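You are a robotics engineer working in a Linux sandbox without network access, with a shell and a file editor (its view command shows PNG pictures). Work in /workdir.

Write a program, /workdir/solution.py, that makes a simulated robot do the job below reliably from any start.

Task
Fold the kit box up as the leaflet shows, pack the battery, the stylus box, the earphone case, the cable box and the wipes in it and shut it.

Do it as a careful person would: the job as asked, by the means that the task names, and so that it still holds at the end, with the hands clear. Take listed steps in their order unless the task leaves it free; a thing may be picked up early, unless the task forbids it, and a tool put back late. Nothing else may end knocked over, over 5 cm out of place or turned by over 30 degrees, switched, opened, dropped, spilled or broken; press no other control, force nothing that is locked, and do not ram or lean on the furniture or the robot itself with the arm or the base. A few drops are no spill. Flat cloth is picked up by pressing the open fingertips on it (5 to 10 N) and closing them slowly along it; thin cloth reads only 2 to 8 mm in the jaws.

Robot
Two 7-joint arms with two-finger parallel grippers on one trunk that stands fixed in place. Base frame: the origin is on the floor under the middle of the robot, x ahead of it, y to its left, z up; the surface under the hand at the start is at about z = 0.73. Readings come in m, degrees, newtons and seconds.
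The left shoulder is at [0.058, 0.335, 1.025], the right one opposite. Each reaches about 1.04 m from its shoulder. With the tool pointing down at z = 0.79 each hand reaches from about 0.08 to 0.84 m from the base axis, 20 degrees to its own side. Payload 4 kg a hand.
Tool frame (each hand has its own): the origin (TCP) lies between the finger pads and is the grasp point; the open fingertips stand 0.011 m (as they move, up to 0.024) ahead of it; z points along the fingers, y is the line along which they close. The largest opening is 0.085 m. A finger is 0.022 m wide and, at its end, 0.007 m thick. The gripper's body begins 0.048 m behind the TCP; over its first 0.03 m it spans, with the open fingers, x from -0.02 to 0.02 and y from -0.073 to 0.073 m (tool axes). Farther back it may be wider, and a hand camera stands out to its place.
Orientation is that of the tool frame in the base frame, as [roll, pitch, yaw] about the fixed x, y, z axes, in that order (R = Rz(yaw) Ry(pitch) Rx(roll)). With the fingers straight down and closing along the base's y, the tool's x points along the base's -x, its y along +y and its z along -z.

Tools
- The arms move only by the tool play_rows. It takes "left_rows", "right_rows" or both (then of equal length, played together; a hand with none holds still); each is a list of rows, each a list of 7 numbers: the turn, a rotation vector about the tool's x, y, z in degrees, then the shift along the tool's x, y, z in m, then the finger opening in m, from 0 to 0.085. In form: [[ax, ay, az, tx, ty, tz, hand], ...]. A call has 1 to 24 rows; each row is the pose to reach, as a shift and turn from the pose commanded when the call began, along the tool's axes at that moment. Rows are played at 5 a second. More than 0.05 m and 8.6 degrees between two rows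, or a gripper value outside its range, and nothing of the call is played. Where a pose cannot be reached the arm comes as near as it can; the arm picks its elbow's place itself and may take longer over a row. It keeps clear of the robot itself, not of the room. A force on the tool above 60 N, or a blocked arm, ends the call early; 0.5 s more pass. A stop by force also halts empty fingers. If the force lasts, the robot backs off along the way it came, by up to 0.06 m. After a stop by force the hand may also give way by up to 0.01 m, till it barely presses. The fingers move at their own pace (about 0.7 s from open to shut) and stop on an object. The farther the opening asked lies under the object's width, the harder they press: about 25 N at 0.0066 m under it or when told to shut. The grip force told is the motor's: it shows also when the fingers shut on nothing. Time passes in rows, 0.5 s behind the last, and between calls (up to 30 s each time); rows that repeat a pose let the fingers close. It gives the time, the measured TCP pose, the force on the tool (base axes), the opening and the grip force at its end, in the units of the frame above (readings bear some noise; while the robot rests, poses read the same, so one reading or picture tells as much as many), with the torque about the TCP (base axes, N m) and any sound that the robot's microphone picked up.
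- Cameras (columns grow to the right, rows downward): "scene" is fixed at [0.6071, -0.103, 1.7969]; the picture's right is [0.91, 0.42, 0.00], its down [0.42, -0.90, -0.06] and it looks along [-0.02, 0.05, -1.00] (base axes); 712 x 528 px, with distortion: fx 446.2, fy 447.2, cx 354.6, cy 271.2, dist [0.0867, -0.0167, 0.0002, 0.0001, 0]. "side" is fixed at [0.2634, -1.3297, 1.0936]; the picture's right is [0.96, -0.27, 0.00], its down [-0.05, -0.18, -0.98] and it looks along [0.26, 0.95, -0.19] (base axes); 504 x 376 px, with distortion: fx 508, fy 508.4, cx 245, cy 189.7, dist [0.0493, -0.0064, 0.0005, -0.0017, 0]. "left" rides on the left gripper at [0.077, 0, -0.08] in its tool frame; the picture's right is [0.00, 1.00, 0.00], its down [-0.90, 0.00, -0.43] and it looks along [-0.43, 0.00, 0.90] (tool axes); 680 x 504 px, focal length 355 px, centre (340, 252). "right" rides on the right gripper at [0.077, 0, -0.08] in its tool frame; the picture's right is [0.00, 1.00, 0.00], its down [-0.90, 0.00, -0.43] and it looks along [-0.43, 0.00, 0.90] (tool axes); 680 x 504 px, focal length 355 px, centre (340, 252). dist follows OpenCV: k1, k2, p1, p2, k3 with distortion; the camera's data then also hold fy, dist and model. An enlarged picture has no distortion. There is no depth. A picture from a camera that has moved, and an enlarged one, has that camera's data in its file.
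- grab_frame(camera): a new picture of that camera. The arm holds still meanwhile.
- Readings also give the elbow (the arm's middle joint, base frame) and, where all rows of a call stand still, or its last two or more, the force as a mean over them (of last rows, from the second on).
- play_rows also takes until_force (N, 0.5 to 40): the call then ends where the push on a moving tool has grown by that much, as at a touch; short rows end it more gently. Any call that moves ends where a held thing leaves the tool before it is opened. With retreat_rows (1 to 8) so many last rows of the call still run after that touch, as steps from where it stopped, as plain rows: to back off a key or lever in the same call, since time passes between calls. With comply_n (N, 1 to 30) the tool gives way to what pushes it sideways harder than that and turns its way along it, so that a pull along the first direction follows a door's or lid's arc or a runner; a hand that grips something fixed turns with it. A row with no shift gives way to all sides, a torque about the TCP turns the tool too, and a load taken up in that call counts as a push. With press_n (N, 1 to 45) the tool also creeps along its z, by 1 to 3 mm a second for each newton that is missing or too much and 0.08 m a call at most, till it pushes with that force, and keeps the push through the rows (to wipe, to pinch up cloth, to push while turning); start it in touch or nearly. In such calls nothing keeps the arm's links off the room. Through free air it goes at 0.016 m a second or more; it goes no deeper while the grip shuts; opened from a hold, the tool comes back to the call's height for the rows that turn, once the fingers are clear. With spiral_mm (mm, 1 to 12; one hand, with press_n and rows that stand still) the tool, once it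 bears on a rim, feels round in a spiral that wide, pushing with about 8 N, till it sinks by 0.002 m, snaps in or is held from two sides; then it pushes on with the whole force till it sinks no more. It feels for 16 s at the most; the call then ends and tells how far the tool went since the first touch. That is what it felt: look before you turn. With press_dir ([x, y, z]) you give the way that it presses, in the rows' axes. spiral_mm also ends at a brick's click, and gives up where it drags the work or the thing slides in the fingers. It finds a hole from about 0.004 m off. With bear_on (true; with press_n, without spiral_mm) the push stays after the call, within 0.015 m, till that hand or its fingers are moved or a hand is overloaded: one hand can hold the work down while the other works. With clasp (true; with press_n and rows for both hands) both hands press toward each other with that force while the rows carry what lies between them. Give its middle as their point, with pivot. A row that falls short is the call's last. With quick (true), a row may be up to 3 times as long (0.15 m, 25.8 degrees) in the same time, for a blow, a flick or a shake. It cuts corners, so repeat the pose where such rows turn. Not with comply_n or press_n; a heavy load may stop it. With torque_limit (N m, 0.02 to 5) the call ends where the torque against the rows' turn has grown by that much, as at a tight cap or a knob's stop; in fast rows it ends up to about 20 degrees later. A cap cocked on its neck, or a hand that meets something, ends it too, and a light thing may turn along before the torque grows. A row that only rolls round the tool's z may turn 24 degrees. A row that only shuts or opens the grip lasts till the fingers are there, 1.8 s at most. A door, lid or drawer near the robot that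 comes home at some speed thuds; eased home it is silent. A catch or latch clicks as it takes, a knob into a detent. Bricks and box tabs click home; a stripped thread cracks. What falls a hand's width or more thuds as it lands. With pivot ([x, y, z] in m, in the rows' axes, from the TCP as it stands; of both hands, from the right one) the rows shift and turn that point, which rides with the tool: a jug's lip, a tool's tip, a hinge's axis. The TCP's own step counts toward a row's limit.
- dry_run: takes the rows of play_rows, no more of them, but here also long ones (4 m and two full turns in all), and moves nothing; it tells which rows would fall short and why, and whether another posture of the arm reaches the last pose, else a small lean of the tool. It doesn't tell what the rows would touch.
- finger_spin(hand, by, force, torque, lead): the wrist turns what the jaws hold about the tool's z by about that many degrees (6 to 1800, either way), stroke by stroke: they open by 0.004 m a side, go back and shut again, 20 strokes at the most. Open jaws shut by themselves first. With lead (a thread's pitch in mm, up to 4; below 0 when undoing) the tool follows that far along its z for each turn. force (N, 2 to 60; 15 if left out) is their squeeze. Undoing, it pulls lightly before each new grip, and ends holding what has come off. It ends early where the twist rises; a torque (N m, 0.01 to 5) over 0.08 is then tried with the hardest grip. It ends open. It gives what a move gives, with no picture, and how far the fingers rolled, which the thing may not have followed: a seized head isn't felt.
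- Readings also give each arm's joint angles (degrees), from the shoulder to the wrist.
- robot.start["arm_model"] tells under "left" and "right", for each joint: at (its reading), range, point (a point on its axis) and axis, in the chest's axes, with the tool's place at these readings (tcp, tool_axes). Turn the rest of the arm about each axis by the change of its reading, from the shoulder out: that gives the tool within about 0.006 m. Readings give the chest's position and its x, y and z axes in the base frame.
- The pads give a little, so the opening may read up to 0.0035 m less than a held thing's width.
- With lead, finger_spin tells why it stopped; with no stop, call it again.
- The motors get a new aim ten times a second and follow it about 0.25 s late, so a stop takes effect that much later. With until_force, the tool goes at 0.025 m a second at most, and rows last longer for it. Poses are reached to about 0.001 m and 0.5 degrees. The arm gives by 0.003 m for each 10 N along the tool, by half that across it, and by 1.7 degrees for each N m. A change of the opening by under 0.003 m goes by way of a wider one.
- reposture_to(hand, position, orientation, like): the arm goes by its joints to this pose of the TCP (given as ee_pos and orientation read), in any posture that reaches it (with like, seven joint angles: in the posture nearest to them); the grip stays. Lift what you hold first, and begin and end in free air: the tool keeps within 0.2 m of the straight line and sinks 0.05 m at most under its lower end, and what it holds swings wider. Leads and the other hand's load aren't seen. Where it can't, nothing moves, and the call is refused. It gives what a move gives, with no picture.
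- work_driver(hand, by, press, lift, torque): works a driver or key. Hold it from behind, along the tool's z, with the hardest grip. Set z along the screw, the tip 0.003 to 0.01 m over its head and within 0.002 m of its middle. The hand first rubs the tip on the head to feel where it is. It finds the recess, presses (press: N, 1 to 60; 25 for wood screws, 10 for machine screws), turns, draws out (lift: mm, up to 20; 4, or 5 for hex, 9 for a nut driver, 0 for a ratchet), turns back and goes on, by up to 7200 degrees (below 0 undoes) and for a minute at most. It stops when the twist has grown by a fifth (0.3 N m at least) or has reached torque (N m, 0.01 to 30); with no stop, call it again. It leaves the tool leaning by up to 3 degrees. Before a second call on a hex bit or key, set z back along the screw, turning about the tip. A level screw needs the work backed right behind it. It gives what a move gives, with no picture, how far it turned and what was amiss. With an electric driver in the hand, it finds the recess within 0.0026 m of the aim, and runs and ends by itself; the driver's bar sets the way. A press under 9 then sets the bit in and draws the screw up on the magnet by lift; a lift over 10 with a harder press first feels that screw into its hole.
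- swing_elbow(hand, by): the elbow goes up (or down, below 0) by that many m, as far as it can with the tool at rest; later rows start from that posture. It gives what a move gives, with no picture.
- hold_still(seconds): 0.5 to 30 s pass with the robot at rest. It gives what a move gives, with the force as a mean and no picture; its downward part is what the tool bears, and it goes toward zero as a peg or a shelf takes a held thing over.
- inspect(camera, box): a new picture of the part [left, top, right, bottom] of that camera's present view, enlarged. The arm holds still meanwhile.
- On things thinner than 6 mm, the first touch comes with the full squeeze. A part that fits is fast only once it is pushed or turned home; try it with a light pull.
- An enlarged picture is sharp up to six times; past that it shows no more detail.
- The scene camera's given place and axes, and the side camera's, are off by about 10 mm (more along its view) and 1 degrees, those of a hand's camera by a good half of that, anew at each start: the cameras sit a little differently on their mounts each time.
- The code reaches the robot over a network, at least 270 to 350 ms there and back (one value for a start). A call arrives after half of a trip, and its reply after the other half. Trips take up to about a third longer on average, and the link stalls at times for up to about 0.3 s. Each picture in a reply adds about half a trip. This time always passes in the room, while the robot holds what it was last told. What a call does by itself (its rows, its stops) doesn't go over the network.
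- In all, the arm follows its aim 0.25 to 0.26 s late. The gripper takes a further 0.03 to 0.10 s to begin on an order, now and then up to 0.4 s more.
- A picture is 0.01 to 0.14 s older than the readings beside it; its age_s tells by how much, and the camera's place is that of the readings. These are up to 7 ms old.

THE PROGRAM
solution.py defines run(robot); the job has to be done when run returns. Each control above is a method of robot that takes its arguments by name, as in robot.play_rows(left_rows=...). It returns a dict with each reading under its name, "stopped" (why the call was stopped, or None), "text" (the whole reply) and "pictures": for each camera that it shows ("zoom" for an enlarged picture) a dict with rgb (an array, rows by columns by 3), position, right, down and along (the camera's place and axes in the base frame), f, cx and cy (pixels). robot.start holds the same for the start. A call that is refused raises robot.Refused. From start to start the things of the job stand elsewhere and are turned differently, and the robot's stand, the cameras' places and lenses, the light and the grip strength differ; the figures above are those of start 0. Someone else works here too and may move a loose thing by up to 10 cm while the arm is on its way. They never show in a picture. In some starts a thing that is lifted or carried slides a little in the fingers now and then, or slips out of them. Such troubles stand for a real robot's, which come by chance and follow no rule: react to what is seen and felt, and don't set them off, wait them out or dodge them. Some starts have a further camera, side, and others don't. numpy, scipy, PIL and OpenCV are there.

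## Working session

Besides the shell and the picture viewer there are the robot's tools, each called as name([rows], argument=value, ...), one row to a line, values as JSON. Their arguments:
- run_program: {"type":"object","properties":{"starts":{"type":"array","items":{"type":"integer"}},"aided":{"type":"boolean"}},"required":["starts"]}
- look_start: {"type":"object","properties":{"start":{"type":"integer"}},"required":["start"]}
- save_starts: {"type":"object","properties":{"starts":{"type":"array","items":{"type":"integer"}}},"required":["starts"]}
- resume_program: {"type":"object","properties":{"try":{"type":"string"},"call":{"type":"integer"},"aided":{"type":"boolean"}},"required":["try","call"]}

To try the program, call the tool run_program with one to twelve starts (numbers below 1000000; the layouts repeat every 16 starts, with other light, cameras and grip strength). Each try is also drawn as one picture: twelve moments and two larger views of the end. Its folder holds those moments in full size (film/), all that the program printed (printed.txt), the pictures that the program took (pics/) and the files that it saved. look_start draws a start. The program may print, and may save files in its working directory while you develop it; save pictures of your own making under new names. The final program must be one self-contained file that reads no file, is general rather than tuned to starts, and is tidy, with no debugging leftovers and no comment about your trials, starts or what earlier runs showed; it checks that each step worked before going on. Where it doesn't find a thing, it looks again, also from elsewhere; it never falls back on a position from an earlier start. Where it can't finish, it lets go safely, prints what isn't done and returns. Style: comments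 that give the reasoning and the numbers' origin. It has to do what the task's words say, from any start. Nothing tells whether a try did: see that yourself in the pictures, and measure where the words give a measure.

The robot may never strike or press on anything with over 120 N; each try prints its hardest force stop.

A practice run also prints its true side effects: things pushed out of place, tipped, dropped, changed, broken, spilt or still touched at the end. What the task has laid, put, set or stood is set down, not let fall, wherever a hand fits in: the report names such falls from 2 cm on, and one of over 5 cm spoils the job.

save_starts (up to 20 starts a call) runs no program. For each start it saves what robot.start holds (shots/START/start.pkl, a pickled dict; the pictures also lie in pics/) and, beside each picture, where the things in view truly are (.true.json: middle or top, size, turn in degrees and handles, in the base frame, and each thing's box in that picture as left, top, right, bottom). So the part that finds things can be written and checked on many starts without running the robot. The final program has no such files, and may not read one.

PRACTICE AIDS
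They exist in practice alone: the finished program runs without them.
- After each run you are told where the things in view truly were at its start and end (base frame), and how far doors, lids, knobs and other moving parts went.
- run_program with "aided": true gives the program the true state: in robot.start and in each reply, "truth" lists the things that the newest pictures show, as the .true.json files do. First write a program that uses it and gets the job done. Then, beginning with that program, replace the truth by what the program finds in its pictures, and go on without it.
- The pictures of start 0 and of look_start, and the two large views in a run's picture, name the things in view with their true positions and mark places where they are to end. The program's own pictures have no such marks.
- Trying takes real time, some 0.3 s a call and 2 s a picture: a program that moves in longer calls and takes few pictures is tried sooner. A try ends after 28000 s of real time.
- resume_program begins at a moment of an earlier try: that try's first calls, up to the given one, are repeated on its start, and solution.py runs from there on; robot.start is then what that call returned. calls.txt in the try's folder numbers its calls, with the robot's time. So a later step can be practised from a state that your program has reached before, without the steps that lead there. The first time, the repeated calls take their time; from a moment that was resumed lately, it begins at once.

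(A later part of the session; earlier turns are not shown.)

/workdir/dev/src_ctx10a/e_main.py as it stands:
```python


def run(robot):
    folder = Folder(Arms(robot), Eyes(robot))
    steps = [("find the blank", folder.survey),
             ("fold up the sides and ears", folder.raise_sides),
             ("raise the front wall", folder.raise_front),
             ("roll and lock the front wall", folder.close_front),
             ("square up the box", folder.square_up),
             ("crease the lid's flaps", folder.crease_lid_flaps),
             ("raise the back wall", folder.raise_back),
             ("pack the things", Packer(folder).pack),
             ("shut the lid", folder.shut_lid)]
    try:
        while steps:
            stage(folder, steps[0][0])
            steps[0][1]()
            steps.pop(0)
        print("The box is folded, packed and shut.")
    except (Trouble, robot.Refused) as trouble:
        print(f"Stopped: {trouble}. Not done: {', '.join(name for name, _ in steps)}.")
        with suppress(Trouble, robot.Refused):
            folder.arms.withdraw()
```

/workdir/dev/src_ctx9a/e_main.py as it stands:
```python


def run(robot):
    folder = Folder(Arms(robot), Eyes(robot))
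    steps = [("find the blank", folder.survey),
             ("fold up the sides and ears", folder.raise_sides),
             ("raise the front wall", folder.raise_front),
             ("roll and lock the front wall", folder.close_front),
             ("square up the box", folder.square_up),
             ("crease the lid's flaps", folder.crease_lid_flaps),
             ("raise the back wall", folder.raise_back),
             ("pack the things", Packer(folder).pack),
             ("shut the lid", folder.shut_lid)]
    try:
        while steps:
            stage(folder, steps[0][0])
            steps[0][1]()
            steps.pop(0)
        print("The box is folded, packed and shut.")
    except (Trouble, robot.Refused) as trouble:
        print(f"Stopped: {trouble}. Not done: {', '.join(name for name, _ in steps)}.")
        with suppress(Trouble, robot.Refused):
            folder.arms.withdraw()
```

```bash
cd /workdir && cat -n src/a_motion.py src/e_main.py
```

```text
     1	import itertools
     2	import math
     3	import re
     4	from collections import namedtuple
     5	from contextlib import suppress
     6	
     7	import cv2
     8	import numpy as np
     9	from scipy.ndimage import map_coordinates
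    10	from scipy.spatial import ConvexHull
    11	from scipy.spatial.transform import Rotation
    12	
    13	# Lengths are in mm, angles in degrees and forces in N; metres appear only in calls to the robot.
    14	TABLE = 730.0
    15	UP = np.array([0.0, 0.0, 1.0])
    16	SHOULDER = {"left": np.array([58.0, 335.0, 1025.0]), "right": np.array([58.0, -335.0, 1025.0])}
    17	OTHER = {"left": "right", "right": "left"}
    18	# Headings of the hand that its last joint allows, with some margin.
    19	HEADINGS = {"left": (-205, 105), "right": (-95, 205)}
    20	
    21	
    22	class Trouble(Exception):
    23	    """A step did not work and cannot be mended."""
    24	
    25	
    26	class OutOfReach(Trouble):
    27	    """A hand stopped well short of its place."""
    28	
    29	
    30	def vec(*values):
    31	    return np.array(values, float)
    32	
    33	
    34	def sin(angle):
    35	    return math.sin(math.radians(angle))
    36	
    37	
    38	def cos(angle):
    39	    return math.cos(math.radians(angle))
    40	
    41	
    42	def turn(axis, angle):
    43	    return Rotation.from_rotvec(np.asarray(axis, float) * angle, degrees=True).as_matrix()
    44	
    45	
    46	def pointing(heading, lean=0.0, toward=0.0):
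    47	    """Fingers down, camera side toward `heading`; the wrist then leans to the azimuth `toward`."""
    48	    return turn([-sin(toward), cos(toward), 0], lean) @ turn(UP, heading) @ np.diag([1.0, -1.0, -1.0])
    49	
    50	
    51	def finger_reach(opening):
    52	    """How far the fingertips stand ahead of the TCP: 57 mm links swing them from 24 (shut) to 11 (open)."""
    53	    return math.sqrt(57.0 ** 2 - (opening / 2 - 6.5) ** 2) - 32.7
    54	
    55	
    56	def lowest_corner(attitude, opening):
    57	    """How far below the middle of the fingertips their lowest corner lies (pads 22 mm wide, 6 thick)."""
    58	    return 11 * abs(attitude[2, 0]) + (6 + opening / 2) * abs(attitude[2, 1])
    59	
    60	
    61	def lean_for_reach(hand, tip, attitude):
    62	    """Leans the tool about its tip just enough to keep the wrist 262 to 708 mm from the shoulder.
    63	
    64	    The arm's own limits, from its model, are 243 and 735 mm; the wrist lies 333 mm behind the tip.
    65	    A lean about the line along which the jaws close leaves the pads upright, so that one is preferred.
    66	    """
    67	    for _ in range(100):
    68	        out = tip - 333 * attitude[:, 2] - SHOULDER[hand]
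    69	        span = np.linalg.norm(out)
    70	        if 262 <= span <= 708:
    71	            break
    72	        axis = vec(-out[1], out[0], 0)
    73	        axis = axis + 15 * attitude[:, 1] * (axis @ attitude[:, 1])
    74	        attitude = turn(axis / np.linalg.norm(axis), 0.5 if span < 262 else -0.5) @ attitude
    75	    return attitude
    76	
    77	
    78	class Frame:
    79	    """A frame on the table top: its origin in base x, y and its yaw."""
    80	
    81	    def __init__(self, x=0.0, y=0.0, yaw=0.0):
    82	        self.origin = vec(x, y, TABLE)
    83	        self.yaw = yaw
    84	
    85	    @property
    86	    def axes(self):
    87	        return turn(UP, self.yaw)
    88	
    89	    def to_base(self, point):
    90	        return self.origin + np.asarray(point, float) @ self.axes.T
    91	
    92	    def to_local(self, point):
    93	        return (np.asarray(point, float) - self.origin) @ self.axes
    94	
    95	
    96	BASE = Frame()
    97	
    98	# A waypoint: where the fingertips are to be, the tool's attitude, the opening, and the force that is
    99	# expected on the fingertips there. What is None stays as it was; STAY repeats the pose for one row.
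   100	To = namedtuple("To", "tip attitude opening load", defaults=(None, None, None, (0, 0, 0)))
   101	STAY = To()
   102	
   103	
   104	class Arms:
   105	    """Moves the fingertips along waypoints that are given in a table frame."""
   106	
   107	    def __init__(self, robot):
   108	        self.robot = robot
   109	        self.now = robot.start
   110	        self.clicks = 0
   111	        self.aim, self.wanted, self.opening = {}, {}, {}
   112	        for hand in SHOULDER:
   113	            self.take_aim(hand)
   114	            self.wanted[hand] = self.aim[hand][1]
   115	            self.opening[hand] = min(85.0, max(0.0, self.width(hand)))
   116	
   117	    def pose(self, hand):
   118	        attitude = Rotation.from_euler("xyz", self.now[hand + "_orientation"], degrees=True)
   119	        return 1000 * np.array(self.now[hand + "_ee_pos"]), attitude.as_matrix()
   120	
   121	    def width(self, hand):
   122	        return 1000 * self.now[hand + "_gripper_width"]
   123	
   124	    def force(self, hand):
   125	        return np.array(self.now[hand + "_ft_force"], float)
   126	
   127	    def tip(self, hand):
   128	        position, attitude = self.pose(hand)
   129	        opening = self.width(hand)
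   130	        return position + attitude[:, 2] * finger_reach(opening) - UP * lowest_corner(attitude, opening)
   131	
   132	    def heading(self, hand):
   133	        attitude = self.wanted[hand]
   134	        heading = math.degrees(math.atan2(attitude[1, 0] + attitude[0, 1], attitude[0, 0] - attitude[1, 1]))
   135	        middle = np.mean(HEADINGS[hand])
   136	        return middle + (heading - middle + 180) % 360 - 180
   137	
   138	    def take_aim(self, hand):
   139	        self.aim[hand] = self.pose(hand)
   140	
   141	    @staticmethod
   142	    def give(hand, point):
   143	        """The arm's measured compliance (mm/N). It grows with the reach, and a lift also swings the tip outward."""
   144	        out = (point - SHOULDER[hand]) / 1000
   145	        reach = math.hypot(out[0], out[1])
   146	        swing, lift = max(0.28, 0.42 * reach), max(0.7, 0.3 + 1.18 * reach ** 2)
   147	        axes = turn(UP, math.degrees(math.atan2(out[1], out[0])))
   148	        return axes @ np.array([[0.7, 0, swing], [0, 0.78, 0], [swing, 0, lift]]) @ axes.T
   149	
   150	    def _goals(self, hand, way, frame, from_touch, bend):
   151	        position, attitude = self.aim[hand]
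   152	        opening, bias = self.opening[hand], 0.0
   153	
   154	        def tcp_for(tip):
   155	            return tip + UP * lowest_corner(attitude, opening) - attitude[:, 2] * finger_reach(opening)
   156	
   157	        if from_touch:
   158	            bias = position - tcp_for(self.tip(hand)) + self.give(hand, self.tip(hand)) @ self.force(hand)
   159	        goals = []
   160	        for point in way:
   161	            if point.attitude is not None:
   162	                self.wanted[hand] = frame.axes @ point.attitude
   163	            if point.opening is not None:
   164	                opening = point.opening
   165	            if point.tip is not None:
   166	                tip = frame.to_base(point.tip)
   167	                attitude = lean_for_reach(hand, tip, self.wanted[hand])
   168	                past = bias - self.give(hand, tip) @ frame.axes @ np.asarray(point.load, float)
   169	                position = tcp_for(tip) + past * bend / max(bend, np.linalg.norm(past))
   170	            goals.append((position, attitude, opening))
   171	        return goals
   172	
   173	    def move(self, frame, ways, step=45.0, touching=(), bend=29.0, persist=False, **options):
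   174	        """Plays the hands' waypoints side by side. Returns False if the robot stopped early.
   175	
   176	        The arm is soft, so it is aimed past each point by what the point's load will bend it, but by no more
   177	        than `bend`: stretched out, an arm that stays over 30 mm from its aim counts as blocked.
   178	        For the hands in `touching`, the compliance model's present error is taken out of the whole way.
   179	        Card that slides out from between open jaws stops the robot as a lost load does; with `persist` it then goes on.
   180	        """
   181	        count = max(len(way) for way in ways.values())
   182	        goals = {hand: self._goals(hand, list(way) + [STAY] * (count - len(way)), frame, hand in touching, bend)
   183	                 for hand, way in ways.items()}
   184	        for _ in range(4):
   185	            poses, legs = self._rows(goals, step)
   186	            for first in range(0, len(legs), 24):
   187	                if not self._play({hand: rows[first:first + 24] for hand, rows in poses.items()}, options):
   188	                    break
   189	            else:
   190	                return True
   191	            lost = re.search(r"row (\d+).*left the tool", self.now["stopped"])
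   192	            if not (persist and lost):
   193	                break
   194	            goals = {hand: way[legs[min(first + int(lost[1]), len(legs)) - 1]:] for hand, way in goals.items()}
   195	        return False
   196	
   197	    def _rows(self, goals, step):
   198	        """Cuts the ways into rows of at most `step` mm and 8 degrees, and tells which goal each row leads to."""
   199	        poses, legs = {hand: [self.aim[hand]] for hand in goals}, []
   200	        for leg, ends in enumerate(zip(*goals.values())):
   201	            moves = {hand: (*poses[hand][-1][:2], *end) for hand, end in zip(goals, ends)}
   202	            swings = {hand: Rotation.from_matrix(a1 @ a0.T).as_rotvec(degrees=True) for hand, (_, a0, _, a1, _) in moves.items()}
   203	            rows = max(max(np.linalg.norm(p1 - p0) / step, np.linalg.norm(swings[hand]) / 8.0)
   204	                       for hand, (p0, _, p1, _, _) in moves.items())
   205	            rows = max(1, math.ceil(rows - 1e-6))
   206	            for hand, (p0, a0, p1, _, opening) in moves.items():
   207	                poses[hand] += [(p0 + (p1 - p0) * k / rows, turn(swings[hand], k / rows) @ a0, opening)
   208	                                for k in range(1, rows + 1)]
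   209	            legs += [leg] * rows
   210	        return {hand: rows[1:] for hand, rows in poses.items()}, legs
   211	
   212	    def _play(self, poses, options):
   213	        rows = {}
   214	        for hand, way in poses.items():
   215	            p0, a0 = self.aim[hand]
   216	            rows[hand + "_rows"] = [[*Rotation.from_matrix(a0.T @ a).as_rotvec(degrees=True).tolist(),
   217	                                     *(a0.T @ (p - p0) / 1000).tolist(), opening / 1000] for p, a, opening in way]
   218	        self.now = self.robot.play_rows(**rows, **options)
   219	        self.clicks += self.now.get("heard", "").count("click")
   220	        # A row that falls short is the call's last. After that or a stop, rows count from where the hand has got to.
   221	        short = {key.split()[0]: int(re.search(r"\d+", text)[0]) for key, text in self.now.items() if "out of reach" in key}
   222	        for hand, way in poses.items():
   223	            *self.aim[hand], self.opening[hand] = way[min(short.values(), default=0) - 1]
   224	        for hand in SHOULDER if self.now["stopped"] else short:
   225	            self.take_aim(hand)
   226	        for hand in short:
   227	            self.wanted[hand] = self.aim[hand][1]
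   228	        if short and any(np.linalg.norm(self.aim[hand][0] - way[-1][0]) > 20 for hand, way in poses.items()):
   229	            raise OutOfReach(f"the {' and '.join(short)} hand cannot reach its place")
   230	        return not self.now["stopped"]
   231	
   232	    def rise(self, hand, height):
   233	        """Lifts the fingertips straight up to at least that height over the table, and tells where they then are."""
   234	        tip = BASE.to_local(self.tip(hand))
   235	        if tip[2] < height - 5:
   236	            tip[2] = height
   237	            self.move(BASE, {hand: [To(tip)]})
   238	        return tip
   239	
   240	    def travel(self, hand, frame, tip, heading, lean=0.0, toward=0.0, opening=None):
   241	        """Goes straight to a point and turns the way that the last joint can go, which may be the long way round."""
   242	        start, first = frame.to_local(self.tip(hand)), self.heading(hand) - frame.yaw
   243	        count = 1 + int(abs(heading - first) / 120)
   244	        way = []
   245	        for share in np.arange(1, count + 1) / count:
   246	            back = (heading - first) * (share - 1)
   247	            way.append(To(start + (tip - start) * share, pointing(heading + back, lean, toward + back), opening))
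   248	        try:
   249	            return self.move(frame, {hand: way})
   250	        except OutOfReach:
   251	            # The elbow has drifted till a joint came to its end. High above the things, the arm takes a fresh posture.
   252	            goal = frame.to_base(tip)
   253	            self.reposture(hand, vec(*goal[:2], TABLE + self.rise(hand, 220)[2]), frame.axes @ way[-1].attitude)
   254	            return self.move(frame, {hand: way[-1:]})
   255	
   256	    def reposture(self, hand, tip, attitude):
   257	        """Goes by the joints to a posture with the elbow up and outward, and the last joint far from its ends."""
   258	        reachable = lean_for_reach(hand, tip, attitude)
   259	        self.now = self.robot.reposture_to(
   260	            hand=hand, position=((tip - reachable[:, 2] * finger_reach(self.opening[hand])) / 1000).tolist(),
   261	            orientation=Rotation.from_matrix(reachable).as_euler("xyz", degrees=True).tolist(), like=[-20, 23, -54, 98, 19, 70, -38])
   262	        self.take_aim(hand)
   263	        self.wanted[hand] = attitude
   264	
   265	    def raise_elbow(self, hand, height):
   266	        self.now = self.robot.swing_elbow(hand=hand, by=height / 1000)
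   267	
   268	    def park(self, hands=SHOULDER):
   269	        """Takes the hands high up and to their own sides, out of the scene camera's view of the work."""
   270	        for hand in hands:
   271	            self.rise(hand, 250)
   272	        self.move(BASE, {hand: [To((380, 420 * np.sign(SHOULDER[hand][1]), 290))] for hand in hands})
   273	
   274	    def withdraw(self):
   275	        """Sets down by touch whatever is in the jaws, lets go of it and lifts the hands clear."""
   276	        for hand in SHOULDER:
   277	            self.wanted[hand] = self.aim[hand][1]
   278	            if self.width(hand) > self.opening[hand] + 1.5:
   279	                self.move(BASE, {hand: [To((*self.tip(hand)[:2], 2))]}, until_force=4)
   280	                self.move(BASE, {hand: [To(opening=min(85, self.width(hand) + 20)), STAY, STAY]})
   281	            self.rise(hand, 200)
   282	
   283	    def home(self, aside):
   284	        for hand, side in (("left", 1), ("right", -1)):
   285	            self.reposture(hand, vec(400, aside * side, TABLE + 280), pointing(0))
   286	
   287	
   288	def run(robot):
   289	    folder = Folder(Arms(robot), Eyes(robot))
   290	    steps = [("find the blank", folder.survey),
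   291	             ("fold up the sides and ears", folder.raise_sides),
   292	             ("raise the front wall", folder.raise_front),
   293	             ("roll and lock the front wall", folder.close_front),
   294	             ("square up the box", folder.square_up),
   295	             ("crease the lid's flaps", folder.crease_lid_flaps),
   296	             ("raise the back wall", folder.raise_back),
   297	             ("pack the things", Packer(folder).pack),
   298	             ("shut the lid", folder.shut_lid)]
   299	    try:
   300	        while steps:
   301	            stage(folder, steps[0][0])
   302	            steps[0][1]()
   303	            steps.pop(0)
   304	        print("The box is folded, packed and shut.")
   305	    except (Trouble, robot.Refused) as trouble:
   306	        print(f"Stopped: {trouble}. Not done: {', '.join(name for name, _ in steps)}.")
   307	        with suppress(Trouble, robot.Refused):
   308	            folder.arms.withdraw()
```

```bash
cd /workdir && cat -n src/b_see.py
```

```text
     1	
     2	
     3	# The blank as measured in the pictures. Box frame: origin under the floor's middle, X along the walls and
     4	# away from the robot, Y toward the front wall. Creases lie in the middle of the 3 mm card.
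     5	CARD = 3.0
     6	HALF_X, HALF_Y = 116.5, 76.5
     7	WALL = 45.0
     8	WALL_TOP = 6.6
     9	EAR_Y = 73.0
    10	INNER = 43.5
    11	LID_X, LID_END = 113.0, -265.0
    12	WING = 36.0
    13	TUCK = 37.0
    14	PANEL = -LID_END - HALF_Y
    15	
    16	
    17	def strip(half_width, y0, y1):
    18	    return [(-half_width, y0), (half_width, y0), (half_width, y1), (-half_width, y1)]
    19	
    20	
    21	# Each panel: the one it hangs on, and its flat outline, which begins with the crease. Paired ones are given for +X.
    22	PANELS = {
    23	    "floor": (None, strip(HALF_X, -HALF_Y, HALF_Y)),
    24	    "front wall": ("floor", strip(HALF_X, HALF_Y, HALF_Y + WALL)),
    25	    "wall top": ("front wall", strip(HALF_X, HALF_Y + WALL, HALF_Y + WALL + WALL_TOP)),
    26	    "inner wall": ("wall top", strip(112.5, HALF_Y + WALL + WALL_TOP, HALF_Y + WALL + WALL_TOP + INNER)),
    27	    "back wall": ("floor", strip(HALF_X, -HALF_Y, -HALF_Y - WALL)),
    28	    "lid": ("back wall", strip(LID_X, -HALF_Y - WALL, LID_END)),
    29	    "tuck flap": ("lid", [(-107.5, LID_END), (107.5, LID_END), (96.5, LID_END - TUCK), (-96.5, LID_END - TUCK)]),
    30	}
    31	for _side in (1, -1):
    32	    for _name, _parent, _outline in (
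    33	            ("side", "floor", [(HALF_X, -EAR_Y), (HALF_X, EAR_Y), (HALF_X + WALL, EAR_Y), (HALF_X + WALL, -EAR_Y)]),
    34	            ("front ear", ("side", _side), [(119, EAR_Y), (160, EAR_Y), (160, 113), (150, 131.5), (119, 131.5)]),
    35	            ("back ear", ("side", _side), [(119, -EAR_Y), (160, -EAR_Y), (160, -107), (150, -125.5), (119, -125.5)]),
    36	            ("tab", "inner wall", [(47, 171.6), (81, 171.6), (78, 174.4), (50, 174.4)]),
    37	            ("wing", "lid", [(LID_X, -128), (LID_X, -257.5), (LID_X + WING, -247), (LID_X + WING, -175), (144, -158), (132, -141)])):
    38	        PANELS[_name, _side] = (_parent, [(_side * x, y) for x, y in _outline])
    39	
    40	
    41	class Model:
    42	    """A thing's colour and its shape: convex slabs, each an array [variant, face, corner, xyz].
    43	
    44	    The first variant is the likeliest shape; any others are its extremes, as a flap may spring back more or less.
    45	    """
    46	
    47	    def __init__(self, colour, slabs, spacing, rounding):
    48	        self.colour, self.slabs, self.spacing, self.rounding = colour, slabs, spacing, rounding
    49	        self.size = max(np.abs(slab[..., :2]).max() for slab in slabs)
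    50	        points, ahead = [], []
    51	        for slab in slabs:
    52	            for face, corner in itertools.product(range(2), range(slab.shape[2])):
    53	                a, b = slab[:, face, corner - 1], slab[:, face, corner]
    54	                length = np.linalg.norm(b[0] - a[0])
    55	                for along in np.arange(3, length - 3, spacing):
    56	                    points.append(a + (b - a) * along / length)
    57	                    ahead.append(a[0] + (b - a)[0] * (along + 1) / length)
    58	        self.points, self.ahead = np.stack(points, axis=1), np.array(ahead)
    59	
    60	    def clearance(self, view, frame, spots, variants=1):
    61	        """How far spots of the table lie outside the model's silhouette in a view."""
    62	        hulls = [ConvexHull(view.cast(frame.to_base(slab[:variants].reshape(-1, 3)))).equations for slab in self.slabs]
    63	        return np.min([(spots @ hull[:, :2].T + hull[:, 2]).max(axis=-1) for hull in hulls], axis=0)
    64	
    65	    def silhouette(self, view, frame):
    66	        """The model's points on its silhouette, the outward normals there, and by how much each may be off."""
    67	        spots = view.cast(frame.to_base(self.points))
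    68	        normals = (view.cast(frame.to_base(self.ahead)) - spots[0]) @ [[0, 1], [-1, 0]]
    69	        normals /= np.linalg.norm(normals, axis=1, keepdims=True)
    70	        steps = vec(1, 4, 8)[:, None]
    71	        out, back = ((self.clearance(view, frame, spots[0] + way * steps[..., None] * normals) > 0.8 * steps - 0.5).all(axis=0)
    72	                     for way in (1, -1))
    73	        doubt = np.maximum(np.ptp((spots * normals).sum(axis=-1), axis=0) / 2, -self.clearance(view, frame, spots[0], None))
    74	        on = out != back
    75	        return self.points[0, on], np.where(out[:, None], normals, -normals)[on], doubt[on]
    76	
    77	
    78	def box_model(folds):
    79	    """The box with its creases folded as given: panel name -> (angle, uncertainty); the others lie flat."""
    80	    def folded(name, points, errors):
    81	        parent, outline = PANELS[name]
    82	        if parent is None:
    83	            return points
    84	        a, b, c = (vec(*corner, CARD / 2) for corner in outline[:3])
    85	        axis = (b - a) / np.linalg.norm(b - a) * np.sign(np.cross(b - a, c - a)[2])
    86	        angle, uncertainty = folds.get(name, (0, 0))
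    87	        return folded(parent, a + (points - a) @ turn(axis, angle + errors[0] * uncertainty).T, errors[::-1])
    88	
    89	    slabs = []
    90	    for name, (_, outline) in PANELS.items():
    91	        flat = np.array([[(*corner, z) for corner in outline] for z in (0, CARD)], float)
    92	        slabs.append(np.array([folded(name, flat, errors) for errors in [(0, 0), *itertools.product((-1, 1), repeat=2)]]))
    93	    return Model(CARD_COLOUR, slabs, spacing=5, rounding=0.02)
    94	
    95	
    96	def block_model(thing, base=CARD / 2):
    97	    """A thing that lies along its frame's X; by default it may lie on the table or on the card."""
    98	    width, length, height = thing.size
    99	    slab = [[(x, y, base + z) for x, y in strip(length / 2, -width / 2, width / 2)] for z in (0, height)]
   100	    return Model(thing.colour, [np.array([slab], float)], spacing=2, rounding=1.0)
   101	
   102	
   103	# Colours are (red - green, blue - green) over the mean of the three, once the table has been made grey.
   104	CARD_COLOUR = (0.175, -0.22)
   105	WHITE = (0.0, 0.0)
   106	
   107	
   108	class View:
   109	    """A picture that is read on the plane of the table, with the camera's mounting error taken out."""
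   110	
   111	    def __init__(self, camera, picture, mount, grey=None):
   112	        """`grey` is the table's colour in an earlier picture of this camera; each camera has its own cast."""
   113	        self.camera, self.picture, self.box = camera, picture, None
   114	        self.rgb = cv2.GaussianBlur(np.asarray(picture["rgb"], np.float32), (0, 0), 0.7)
   115	        self.remount(mount)
   116	        table = self.read(np.mgrid[300:750:12, -500:400:12].T.reshape(-1, 2).astype(float))
   117	        table = table[table.min(axis=1) > 45]
   118	        if grey is None:
   119	            # In a wide view, card and floor are warmer than the table, and under a tenth of it is cooler.
   120	            by_warmth = table[np.argsort((table[:, 0] - table[:, 2]) / table.sum(axis=1))]
   121	            grey = np.median(by_warmth[len(table) // 10:len(table) // 5], axis=0)
   122	        table = table[np.ptp(table / grey, axis=1) < 0.13 * (table / grey).max(axis=1)]
   123	        self.grey = np.median(table, axis=0) if len(table) > 10 else grey
   124	
   125	    def remount(self, mount):
   126	        """`mount` is the camera's shift (mm) and turn (degrees) along its own axes."""
   127	        axes = np.array([self.picture[key] for key in ("right", "down", "along")], float)
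   128	        self.position = 1000 * np.asarray(self.picture["position"], float) + mount[:3] @ axes
   129	        self.axes = turn(mount[3:], 1) @ axes
   130	
   131	    def cast(self, points):
   132	        """The spots of the table that points of the room hide."""
   133	        rays = points - self.position
   134	        return self.position[:2] + rays[..., :2] * (TABLE - self.position[2]) / np.minimum(rays[..., 2:], -10)
   135	
   136	    def rays(self, spots):
   137	        return (np.dstack([spots[..., 0], spots[..., 1], 0 * spots[..., 0] + TABLE]).reshape(*spots.shape[:-1], 3)
   138	                - self.position) @ self.axes.T
   139	
   140	    def read(self, spots):
   141	        """The colours at spots of the table; NaN outside the picture."""
   142	        x, y, z = np.moveaxis(self.rays(spots), -1, 0)
   143	        x, y = x / np.maximum(z, 1), y / np.maximum(z, 1)
   144	        k1, k2, p1, p2, k3 = self.picture.get("dist", np.zeros(5))
   145	        r2 = np.minimum(x * x + y * y, 3)
   146	        radial = 1 + r2 * (k1 + r2 * (k2 + r2 * k3))
   147	        x, y = x * radial + 2 * p1 * x * y + p2 * (r2 + 2 * x * x), y * radial + p1 * (r2 + 2 * y * y) + 2 * p2 * x * y
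   148	        pixels = [self.picture.get("fy", self.picture["f"]) * y + self.picture["cy"] - 0.5,
   149	                  self.picture["f"] * x + self.picture["cx"] - 0.5]
   150	        return np.stack([map_coordinates(self.rgb[..., k], pixels, order=1, cval=np.nan) for k in range(3)], axis=-1)
   151	
   152	    def tint(self, spots):
   153	        rgb = self.read(spots) / self.grey
   154	        light = rgb.mean(axis=-1)
   155	        return (rgb[..., ::2] - rgb[..., 1:2]) / (light[..., None] + 0.03), light
   156	
   157	    def likeness(self, spots, colour, linear=False):
   158	        """0 for the table, 1 for the colour. Shadows leave the tint as it is; white is told by its brightness.
   159	
   160	        The `linear` form grows with the light, so that a blurred edge has its steepest step in the right place.
   161	        """
   162	        tint, light = self.tint(spots)
   163	        if colour == WHITE:
   164	            if self.box:
   165	                # Between the walls and under a hand there is up to a third less light, and no table to mistake for white.
   166	                inside = (np.abs((spots - self.box.origin[:2]) @ self.box.axes[:2, :2]) < (HALF_X, HALF_Y)).all(axis=-1)
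   167	                light = light * (1 + 0.45 * inside)
   168	            level = np.clip((light - 1.05) / 0.3, -3 * linear, 1 + 2 * linear)
   169	            return level * np.clip(3 - np.linalg.norm(tint, axis=-1) / 0.08, 0, 1)
   170	        along, across = np.moveaxis(tint @ [[colour[0], -colour[1]], [colour[1], colour[0]]] / np.dot(colour, colour), -1, 0)
   171	        # Card is what is left between grey and the stronger red and yellow of the things.
   172	        along = along * np.clip(5 - 2.5 * along, 0, 1) if colour == CARD_COLOUR else np.minimum(along, 1.3)
   173	        level = along * light if linear else np.clip(2 * along - 0.6, 0, 1)
   174	        return level * np.clip(2.5 - 6 * np.abs(across), 0, 1)
   175	
   176	    def spill(self, model, frame):
   177	        """The share of a band, 5 to 13 mm outside the model's silhouette, that shows the model's colour."""
   178	        points, normals, doubt = model.silhouette(self, frame)
   179	        spots = self.cast(frame.to_base(points)) + (vec(5, 9, 13)[:, None] + doubt)[..., None] * normals
   180	        return np.mean(np.nan_to_num(self.likeness(spots, model.colour)) ** 2)
   181	
   182	    def edges(self, model, frame, reach):
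   183	        """Looks across the silhouette, `reach` mm either way, for the step from the model's colour to another."""
   184	        points, normals, doubt = model.silhouette(self, frame)
   185	        offsets = np.arange(-reach - 3, reach + 3.1, 0.5)
   186	        spots = self.cast(frame.to_base(points))
   187	        profiles = self.likeness(spots[:, None] + offsets[:, None] * normals[:, None], model.colour, linear=True)
   188	        gaps = offsets[6:-6, None] - offsets
   189	        kernel = gaps * np.exp(-gaps ** 2 / 3) * (np.abs(gaps) <= 3)
   190	        steps = np.nan_to_num(profiles) @ (kernel / kernel[0].clip(0).sum()).T
   191	        steps[np.isnan(profiles) @ (np.abs(gaps) <= 3).T] = 0
   192	        best = np.argmax(steps * (1 - 0.4 * np.abs(offsets[6:-6]) / reach), axis=1)
   193	        peak = steps.clip(0) ** 4 * (np.abs(np.arange(steps.shape[1]) - best[:, None]) <= 3)
   194	        found = steps[np.arange(len(best)), best] > 0.2
   195	        offset = (peak @ offsets[6:-6])[found] / peak.sum(axis=1)[found]
   196	        return points[found], normals[found], self.rays(spots[found] + offset[:, None] * normals[found]), doubt[found]
   197	
   198	    def search(self, model, middle, span, yaws, unseen=0.0):
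   199	        """The pose within `span` of `middle` where the model's colour best fills its silhouette and ends there.
   200	
   201	        `unseen` is the likeness that is assumed outside the picture.
   202	        """
   203	        cell, band = model.size / 60 + 1.2, model.size / 20 + 7
   204	
   205	        def grid(half):
   206	            x, y = (np.arange(-math.ceil(h / cell), math.ceil(h / cell) + 1) * cell for h in half)
   207	            return middle + np.stack(np.meshgrid(x, y, indexing="ij"), axis=-1)
   208	
   209	        margin = np.full(2, 1.25 * model.size + 2 * band)
   210	        scene = np.nan_to_num(self.likeness(grid(span + margin), model.colour), nan=unseen).astype(np.float32)
   211	        best = (-1.0, None)
   212	        for yaw in yaws:
   213	            clear = model.clearance(self, Frame(*middle, yaw), grid(margin))
   214	            inside, ring = clear < -1, (clear > 1) & (clear < band)
   215	            scores = cv2.matchTemplate(scene, np.float32(inside / inside.sum() - ring / ring.sum()), cv2.TM_CCORR)
   216	            shift = (np.unravel_index(scores.argmax(), scores.shape) - (vec(*scores.shape) - 1) / 2) * cell
   217	            if scores.max() > best[0]:
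   218	                best = (scores.max(), Frame(*(middle + shift), yaw))
   219	        return best
   220	
   221	
   222	class Eyes:
   223	    """Takes pictures and fits models to them. The flat blank also serves to calibrate the three cameras."""
   224	
   225	    CAMERAS = ("scene", "left", "right")
   226	    # How far the cameras' mounts are usually off (mm and degrees), from the robot's description.
   227	    SPREAD = vec(10, 10, 20, 1, 1, 1, *[6, 6, 6, 0.6, 0.6, 0.6] * 2)
   228	
   229	    def __init__(self, robot):
   230	        self.robot = robot
   231	        self.scene = robot.start["pictures"]["scene"]
   232	        self.mounts = np.zeros((3, 6))
   233	        self.knowledge = np.diag(self.SPREAD ** -2)
   234	        self.greys = {camera: View(camera, robot.start["pictures"][camera], np.zeros(6)).grey for camera in self.CAMERAS}
   235	
   236	    def view(self, camera, picture=None):
   237	        picture = picture or self.robot.grab_frame(camera=camera)["pictures"][camera]
   238	        return View(camera, picture, self.mounts[self.CAMERAS.index(camera)], self.greys[camera])
   239	
   240	    def close_up(self, middle, half):
   241	        """The scene camera's enlarged picture of a square of the table."""
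   242	        whole = self.view("scene", self.scene)
   243	        x, y, z = whole.rays(middle + half * np.array([(1, 0), (0, 1), (-1, 0), (0, -1)])).T
   244	        height, width = whole.rgb.shape[:2]
   245	        u = np.clip(whole.picture["f"] * x / z + whole.picture["cx"], 0, width)
   246	        v = np.clip(whole.picture["f"] * y / z + whole.picture["cy"], 0, height)
   247	        reply = self.robot.inspect(camera="scene", box=[int(u.min()), int(v.min()), int(u.max()), int(v.max())])
   248	        return self.view("scene", reply["pictures"]["zoom"])
   249	
   250	    def fit(self, model, frame, views, reaches, calibrate=False, seen=None):
   251	        """Moves a model till its silhouette lies on the edges in the views.
   252	
   253	        Returns the pose and its support: how many mm of edge hold it in its least sure direction.
   254	        The unknowns are x, y, yaw, a swell of the outline by blur or rounded edges, and the cameras' mounts.
   255	        The edges are looked for anew within each of `reaches`, unless those of the first round are given as `seen`.
   256	        """
   257	        x = prior = vec(*frame.origin[:2], frame.yaw, 0, *self.mounts.ravel())
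   258	        free = len(x) if calibrate else 4
   259	        known = np.zeros((free, free))
   260	        known[:4, :4] = np.diag(vec(reaches[0], reaches[0], 60 * reaches[0] / model.size, model.rounding) ** -2)
   261	        known[4:, 4:] = self.knowledge[:free - 4, :free - 4]
   262	
   263	        def misfit(x):
   264	            gaps = []
   265	            for view, (points, normals, rays, _) in zip(views, seen):
   266	                view.remount(x[4:].reshape(3, 6)[self.CAMERAS.index(view.camera)])
   267	                gap = view.cast(view.position + rays @ view.axes) - view.cast(Frame(*x[:3]).to_base(points))
   268	                gaps.append((gap * normals).sum(axis=1) - x[3])
   269	            return np.concatenate(gaps)
   270	
   271	        for reach in reaches:
   272	            seen = seen or [view.edges(model, Frame(*x[:3]), reach) for view in views]
   273	            slopes = np.column_stack([(misfit(x + 0.01 * unit) - misfit(x)) / 0.01 for unit in np.eye(len(x))[:free]])
   274	            gaps, step = misfit(x), np.zeros(free)
   275	            trust = 1 / (1 + (np.concatenate([doubt for *_, doubt in seen]) / (1 + reach / 10)) ** 2)
   276	            for scale in np.geomspace(2 * reach, 1.5 + reach / 5, 8):
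   277	                weights = trust * (1 + ((gaps + slopes @ step) / scale) ** 2) ** -2
   278	                shown = slopes.T * weights @ slopes
   279	                step = -np.linalg.solve(shown / 4 + known, slopes.T * weights @ gaps / 4 + known @ (x - prior)[:free])
   280	            x = x + np.pad(step, (0, len(x) - free))
   281	            misfit(x)
   282	            seen = None
   283	        per_mm = vec(1, 1, 100 / model.size)
   284	        support = model.spacing * np.linalg.eigvalsh(shown[:3, :3] * per_mm * per_mm[:, None])[0]
   285	        # A camera that has locked on to wrong edges shows card outside the outline, or gets an unlikely mount.
   286	        if (calibrate and support > 100 and np.abs(x[4:] / self.SPREAD).max() < 4.5
   287	                and max(view.spill(model, Frame(*x[:3])) for view in views) < 0.05):
   288	            self.mounts = x[4:].reshape(3, 6)
   289	            self.knowledge = np.linalg.inv(np.linalg.inv(shown / 4 + known)[4:, 4:])
   290	        return Frame(*x[:3]), support
   291	
   292	    def calibrate(self, model, frame, views):
   293	        """At first the cameras disagree by up to 40 mm, so each takes the edges from its own best pose of the model."""
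   294	        poses = [view.search(model, frame.origin[:2], vec(140, 140), frame.yaw + np.arange(-9, 10, 3), 0.5)[1] for view in views]
   295	        note("own", *[np.round([*p.origin[:2], p.yaw]) for p in poses])
   296	        return self.fit(model, poses[-1], views, (30, 12, 5, 3), True, [view.edges(model, pose, 8) for view, pose in zip(views, poses)])[0]
   297	
   298	    def find(self, model, view, middle, span):
   299	        """Finds a block that lies within `span` of `middle`. Returns its pose, or None."""
   300	        score, frame = view.search(model, middle, span, range(0, 180, 12))
   301	        if score > 0.25:
   302	            score, frame = view.search(model, frame.origin[:2], vec(16, 16), frame.yaw + np.arange(-9, 10, 3))
   303	            frame, support = self.fit(model, frame, [view], (5, 3))
   304	            note("find", score, support, view.spill(model, frame))
   305	            if score > 0.52 and view.spill(model, frame) < 0.13:
   306	                return frame
   307	        return None
   308	
   309	    @staticmethod
   310	    def table_edge(views, box):
   311	        """The table's front edge lies across the robot: coming from the blank, it is the first line where grey ends."""
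   312	        x, y = box.origin[0] + np.arange(-330, -60, 2.0), box.origin[1] + np.arange(-330, 450, 4.0)
   313	        votes = 0
   314	        for view in views:
   315	            tint, light = view.tint(np.stack(np.meshgrid(x, y, indexing="ij"), axis=-1))
   316	            grey = (np.linalg.norm(tint, axis=-1) < 0.045) & (np.abs(light - 1) < 0.3)
   317	            looks = cv2.blur(np.dstack([4 * tint, light]), (5, 1))
   318	            steps = np.nan_to_num(np.linalg.norm(looks[4:-4] - looks[:-8], axis=-1)).clip(0.05, 0.25) - 0.05
   319	            votes = votes + (steps * (grey[5:-3] & grey[8:])).sum(axis=1)
   320	        lines = np.flatnonzero(votes >= 0.6 * votes.max())
   321	        return float(x[2 + lines[lines >= lines[-1] - 5]].mean())
```

```bash
cd /workdir && sed -n 1,290p src/c_fold.py | cat -n
```

```text
     1	
     2	
     3	# The shut fingers are 12 mm thick and 22 mm wide at their end.
     4	FACE = 6.0
     5	# Where the left hand works the front wall: far enough from the middle to leave room for the right hand.
     6	ROLL_X = -65.0
     7	# Moment per mm of crease (N mm/mm): a peak as it breaks, at 15 to 20 degrees, then a plateau.
     8	PEAK, PLATEAU = 1.45, 0.8
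     9	# Angles of a rising flap, and the share of that peak which the fingertips bear there; at first they rest on the table.
    10	RESISTANCE = (0, 3, 7, 18, 33, 51), (-0.4, 0.4, 0.7, 1, 0.85, 0.7)
    11	
    12	
    13	class Flap(namedtuple("Flap", "point inward height width")):
    14	    """A flat flap: the place on its crease where it is worked, the way it folds, and its size."""
    15	
    16	    def at(self, inward, z):
    17	        return vec(*self.point, z) + self.n * inward
    18	
    19	    @property
    20	    def n(self):
    21	        return vec(*self.inward, 0)
    22	
    23	    def along(self, angle):
    24	        """From the crease to the free edge, with the flap folded by `angle`."""
    25	        return -self.n * cos(angle) + UP * sin(angle)
    26	
    27	    def back(self, angle):
    28	        """The normal of its outer face."""
    29	        return -self.n * sin(angle) - UP * cos(angle)
    30	
    31	
    32	class Folder:
    33	    """Folds the blank: one hand pins it to the table, the other works."""
    34	
    35	    def __init__(self, arms, eyes):
    36	        self.arms, self.eyes = arms, eyes
    37	        self.box, self.table_edge, self.folds = None, None, {}
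    38	        self.holder, self.anchor, self.pressure = None, None, 0.0
    39	
    40	    def search(self):
    41	        """Looks for the box all over the table, with the hands out of the scene camera's way."""
    42	        model, view = box_model(self.folds), self.eyes.view("scene")
    43	        score, box = view.search(model, vec(500, -120), vec(280, 330), range(-48, 49, 3))
    44	        self.box, support = self.eyes.fit(model, box, [view], (12, 5, 3))
    45	        note("search", score, support)
    46	        if score < 0.3 or support < 15:
    47	            raise Trouble("the box cannot be seen")
    48	        return view
    49	
    50	    def survey(self):
    51	        """Finds the blank and the table's edge, and calibrates the cameras: each hand's sees half of the blank or more."""
    52	        self.arms.home(420)
    53	        for height in (280, 240, 320):
    54	            whole = self.search()
    55	            x, y = self.box.origin[:2]
    56	            self.arms.move(BASE, {"left": [To((x, y + 250, height))], "right": [To((x, y - 300, height))]})
    57	            views = [self.eyes.view(camera) for camera in Eyes.CAMERAS]
    58	            self.box = self.eyes.calibrate(box_model({}), self.box, views)
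    59	            check(self, "found"); note(np.round(self.eyes.mounts.ravel(), 1))
    60	            if self.eyes.mounts.any():
    61	                self.table_edge = self.eyes.table_edge([self.eyes.view("scene", whole.picture), *views], self.box)
    62	                check(self, "edge")
    63	                return
    64	            self.arms.park()
    65	        raise Trouble("the cameras do not agree on the blank")
    66	
    67	    def views(self):
    68	        return [self.eyes.close_up(self.box.to_base((0, -60, 0))[:2], 300), self.eyes.view("left"), self.eyes.view("right")]
    69	
    70	    def measure(self, strict=True):
    71	        """Corrects the box's pose from the three cameras. Returns False if it is not near where it was.
    72	
    73	        A true fit rests on 80 mm of edge or more and has no card outside its outline. A false one rests
    74	        on 70 mm at the most, and a tenth or more of the band round it is card.
    75	        """
    76	        views, model, before = self.views(), box_model(self.folds), self.box
    77	        self.box, support = self.eyes.fit(model, before, views, (14, 6, 3), calibrate=not self.folds)
    78	        note("measure", support, views[0].spill(model, self.box), *before.to_local(self.box.origin)[:2], self.box.yaw - before.yaw)
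    79	        check(self, "measured")
    80	        if support < (30 + 500 * views[0].spill(model, self.box) if strict else 15):
    81	            self.arms.park()
    82	            self.search()
    83	            return False
    84	        return np.linalg.norm(self.box.origin - before.origin) + 3 * abs(self.box.yaw - before.yaw) < 20
    85	
    86	    def look_from(self, **poses):
    87	        """Brings the hands to poses over the box and measures it; if it has moved, they follow it and look again."""
    88	        for attempt in range(5):
    89	            self.arms.move(self.box, {hand: [pose] for hand, pose in poses.items()})
    90	            if self.measure(strict=attempt < 2):
    91	                return
    92	        raise Trouble("the box cannot be measured")
    93	
    94	    def go(self, hand, *way, touching=False, **options):
    95	        """Moves one hand. The holder renews its pressure and leans against the worker's push meanwhile."""
    96	        ways, in_touch = {hand: way}, [hand] if touching else []
    97	        if self.holder not in (None, hand):
    98	            tip = self.tip(self.holder)
    99	            ways[self.holder] = [STAY if point.tip is None else To(tip, load=self.brace(point.load)) for point in way]
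   100	            in_touch.append(self.holder)
   101	        self.arms.move(self.box, ways, touching=in_touch, persist=True, **options)
   102	        self.follow()
   103	
   104	    def brace(self, load):
   105	        """Pad on card holds 0.5 of the pressure and card on table 0.38; each takes about half the push."""
   106	        push = -0.55 * np.asarray(load, float) * (1, 1, 0)
   107	        return UP * self.pressure + push * min(1.0, 0.42 * self.pressure / max(np.linalg.norm(push), 1e-6))
   108	
   109	    def both(self, left, right, **options):
   110	        return self.arms.move(self.box, {"left": left, "right": right}, persist=True, **options)
   111	
   112	    def tip(self, hand):
   113	        return self.box.to_local(self.arms.tip(hand))
   114	
   115	    def force(self, hand):
   116	        return self.arms.force(hand) @ self.box.axes
   117	
   118	    def follow(self):
   119	        """The pads grip the card better than the table does, so the blank goes where the holder goes."""
   120	        if self.holder:
   121	            tip = self.arms.tip(self.holder)
   122	            self.box.origin[:2] += (tip - self.anchor)[:2]
   123	            self.anchor = tip
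   124	
   125	    def leaning(self, hand, x, y, toward):
   126	        """An attitude that bears on both pads and leans as far as it takes to reach the point."""
   127	        for lean in range(28, 50):
   128	            attitude = pointing(toward - 180, lean, toward)
   129	            wrist = self.box.to_base((x, y, 40)) - 333 * self.box.axes @ attitude[:, 2]
   130	            if np.linalg.norm(wrist - SHOULDER[hand]) < 700:
   131	                break
   132	        return attitude
   133	
   134	    def press(self, force):
   135	        """Sets the holder's pressure, as far as the arm can bear it without counting as blocked."""
   136	        self.pressure = min(force, 26 / self.arms.give(self.holder, self.anchor)[2, 2])
   137	
   138	    def pin(self, hand, x, y, force, attitude=None):
   139	        self.go(hand, To((x, y, 70), attitude, 0), To((x, y, 12)), To((x, y, CARD)))
   140	        self.holder, self.anchor = hand, self.arms.tip(hand)
   141	        self.go(hand, To((x, y, CARD), load=UP * 0.7 * force), STAY, step=7)
   142	        self.press(force)
   143	        show(self, hand, "pin")
   144	
   145	    def unpin(self, height=80):
   146	        hand = self.holder
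   147	        tip = self.tip(hand)
   148	        self.go(hand, To(tip, load=UP * 3), step=9, touching=True)
   149	        self.holder = None
   150	        self.go(hand, To(tip + UP * 10), To((*tip[:2], height)))
   151	
   152	    def pry(self, hand, flap):
   153	        """Raises a flat flap by pushing on its cut edge and carrying the edge up by friction.
   154	
   155	        Pad on edge holds half of the push, so the push is kept near three times the force that breaks
   156	        the crease. Returns the angle up to which the fingertips felt the edge.
   157	        """
   158	        n, need = flap.n, PEAK * flap.width / flap.height
   159	        self.press((6 + 2.1 * need) / 0.88 + need + 3)
   160	        push = min(6 + 2.1 * need, 0.8 * self.pressure)
   161	        edge = flap.at(-flap.height - FACE, 0)
   162	        out = edge - n * 8
   163	        # A lean for reach lifts one corner of the pad. If that one led, it would ride over the card, so the hand turns a little.
   164	        square = self.box.axes.T @ self.arms.wanted[hand]
   165	        fingers = lean_for_reach(hand, self.box.to_base(edge), self.arms.wanted[hand])[:, 2] @ self.box.axes
   166	        self.go(hand, To(out + UP * 8, turn(UP, np.clip(60 * fingers @ np.cross(UP, n), -3, 3)) @ square))
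   167	        self.go(hand, To(out, load=UP * 7), To(edge, load=UP * 8 - n * 2), To(edge, load=UP * 10 - n * 0.85 * push), STAY, step=5)
   168	        show(self, hand, "half")
   169	        # The forces now felt set the push exactly and ease the fingertips off the table; the edge may start to rise.
   170	        self.go(hand, To(self.tip(hand) * (1, 1, 0), load=UP * 8 - n * push), STAY, step=5, touching=True)
   171	        show(self, hand, "edge")
   172	        tip, felt = self.tip(hand), self.force(hand)
   173	        # Fingertips that slide on the table or on top of the card meet no more than friction.
   174	        if -felt @ n - 0.5 * felt[2] < 0.3 * push:
   175	            self.go(hand, To(tip + UP * 8 - n * 5), To(out + UP * 30, square), step=15)
   176	            return 0
   177	        self.box.origin += self.box.axes @ n * ((tip - edge) @ n)
   178	        # Too little push lets the edge slip and too much shoves the blank, so each part of the arc starts from what is felt.
   179	        raised = 0
   180	        for angles in ((0, 3, 7), (12, 18), (26, 36), (46, 56), (66, 76)):
   181	            start = math.degrees(math.asin(np.clip(tip[2] / flap.height, 0, 1)))
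   182	            crease = self.tip(hand) - flap.height * flap.along(start)
   183	            arc = [To(crease + flap.height * flap.along(angle), load=flap.along(angle) * push * min(1, 1.25 - angle / 150)
   184	                      + flap.back(angle) * need * np.interp(angle, *RESISTANCE)) for angle in angles if angle > start - 2]
   185	            self.go(hand, *arc, STAY, step=8, touching=True)
   186	            show(self, hand, "arc")
   187	            tip = self.tip(hand)
   188	            if self.force(hand) @ flap.along(angles[-1]) < 0.25 * push:
   189	                break
   190	            raised = angles[-1]
   191	        see(self, "arc")
   192	        self.go(hand, To(tip - n * 8), To((*(out - n * 5)[:2], tip[2]), square), step=15)
   193	        return raised
   194	
   195	    def crease(self, hand, flap, end, press, passes):
   196	        """Pushes a raised flap over to `end`; it springs back to about 0.55 of that, more with each pass."""
   197	        radius = flap.height - 14
   198	        force = PLATEAU * flap.width / radius
   199	
   200	        def on(angle, load):
   201	            corner = flap.at(0, CARD / 2) + flap.along(angle) * radius + flap.back(angle) * CARD / 2
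   202	            return To(corner - flap.n * FACE, load=flap.back(angle) * load)
   203	
   204	        way = [To(flap.at(-flap.height - 19, 25)), To(flap.at(-flap.height - 19, 2))]
   205	        for angle in (25, 45, 65, 88):
   206	            tip = flap.at(-flap.height * cos(angle) - 10, 2.5 + 0.75 * flap.height * (sin(angle) - sin(25)))
   207	            way.append(To(tip, load=flap.back(angle) * force * 0.6 * (angle > 25)))
   208	        over = [on(angle, force) for angle in np.linspace(105, end, 2 + int(end - 105) // 16)]
   209	        over += [on(end, force + press)] + [STAY] * 3
   210	        self.go(hand, *way, *over, step=14)
   211	        show(self, hand, "crease")
   212	        again = ([on(min(end - 15, 140), 1), on(105, 0)] + over[1:]) * (passes - 1)
   213	        self.go(hand, *again, on(min(end - 15, 140), 1), on(100, 0), To(flap.at(-28, radius + 6)), To(flap.at(-28, 70)), step=16)
   214	
   215	    def stands(self, hand, name, flap):
   216	        """Whether the hand's camera sees the table where the outer third of the flap lay.
   217	
   218	        A flap that has stayed flat may have shoved the blank along, so the blank is measured by its other edges first.
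   219	        """
   220	        views = self.views()
   221	        box = self.eyes.fit(box_model({**self.folds, name: (45, 45)}), self.box, views, (20, 8, 3))[0]
   222	        spots = box.to_base([flap.at(-share * flap.height, 0) + np.cross(UP, flap.n) * aside
   223	                             for share in (0.65, 0.75, 0.85) for aside in range(-25, 26, 5)])
   224	        card = np.nan_to_num(views[Eyes.CAMERAS.index(hand)].likeness(spots[:, :2], CARD_COLOUR)).mean()
   225	        note("stands", card, *self.box.to_local(box.origin)[:2], box.yaw - self.box.yaw); check(self, "after")
   226	        return card < 0.4
   227	
   228	    def fold_flap(self, hand, heading, name, flap, spot, toward, end, press=0.0, passes=1):
   229	        """Folds a flap with one hand while the other, leaning `toward`, pins the blank at `spot` and stays there."""
   230	        holder = OTHER[hand]
   231	        for attempt in range(6):
   232	            attitude = self.leaning(holder, *spot, toward)
   233	            self.look_from(**{holder: To((spot[0] + 40 * cos(toward), spot[1] + 40 * sin(toward), 100), attitude, 0),
   234	                              hand: To(flap.at(-flap.height - 14, 100), pointing(heading), 0)})
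   235	            self.pin(holder, *spot, 22, attitude)
   236	            raised = self.pry(hand, flap)
   237	            # A flap that an earlier attempt left half raised offers no edge, but can be pushed over.
   238	            if raised > 50 or attempt and not raised:
   239	                self.crease(hand, flap, end, press, passes)
   240	                if self.stands(hand, name, flap):
   241	                    return
   242	            self.arms.rise(hand, 100)
   243	            self.unpin(100)
   244	        raise Trouble("a flap could not be folded up")
   245	
   246	    def fold_ear(self, hand, side, end, shift=0.0):
   247	        """Squeezes an ear flat against its side wall, from where it springs back to square.
   248	
   249	        The push starts low and far out on the ear, or the wall would give instead of the ear's crease. Then one
   250	        finger carries the ear round while the other backs the wall. With the wall in the jaws, the blank
   251	        can be slid away from the robot by `shift`.
   252	        """
   253	        low = 21 if end > 0 else 14
   254	
   255	        def at(inward, past, z=low, opening=None):
   256	            return To((side * (HALF_X - inward), end * (EAR_Y + past), z), opening=opening)
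   257	
   258	        self.go(hand, at(-40, 42, 70, 0), at(-40, 42))
   259	        self.go(hand, at(-14, 42), at(2, 38), at(14, 29, 21), at(0, 24, 22, 48), STAY, at(0, -20, 24), To(opening=24),
   260	                at(1.5, -20, 24, 3), STAY, STAY, step=15)
   261	        show(self, hand, "squeeze"); see(self, "squeeze")
   262	        if abs(shift) > 3:
   263	            self.unpin()
   264	            self.go(hand, To(self.tip(hand) + vec(shift, 0, 0) @ self.box.axes), STAY, step=15, touching=True)
   265	            self.box.origin[0] += shift
   266	        self.go(hand, To(opening=24), at(0, -20, 24, 48), at(0, 24, 24), at(0, 24, 70), step=20)
   267	
   268	    def near_side_spot(self):
   269	        """Where along the near side to pry, and how much table lies in front of its edge there.
   270	
   271	        The fingertips need 18 mm of table; short of that the middle is best, or else farther from the shoulder.
   272	        """
   273	        def margin(y):
   274	            return self.box.to_base((-HALF_X - WALL, y, 0))[0] - self.table_edge
   275	
   276	        def cost(y):
   277	            span = np.linalg.norm((self.box.to_base((-175, y, 0)) - SHOULDER["right"])[:2])
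   278	            return 20 * max(0, 18 - margin(y)) + 2 * max(0, 262 - span) + abs(y)
   279	
   280	        y = min(range(-45, 46, 5), key=cost)
   281	        return y, margin(y)
   282	
   283	    def raise_sides(self):
   284	        """The side that has room to be pried goes first; the blank is then slid to make room for the other."""
   285	        self.look_from(left=To((0, 90, 190), pointing(-90), 0), right=To((0, -200, 190), pointing(90), 0))
   286	        first = -1 if self.near_side_spot()[1] > 22 else 1
   287	        for side in (first, -first):
   288	            x, y = -40 * side, self.near_side_spot()[0] if side < 0 else 0
   289	            flap = Flap((side * HALF_X, y), (-side, 0), WALL, 2 * HALF_Y)
   290	            self.fold_flap("right", 90, ("side", side), flap, (x, y), 90, 148, press=13, passes=3)
```

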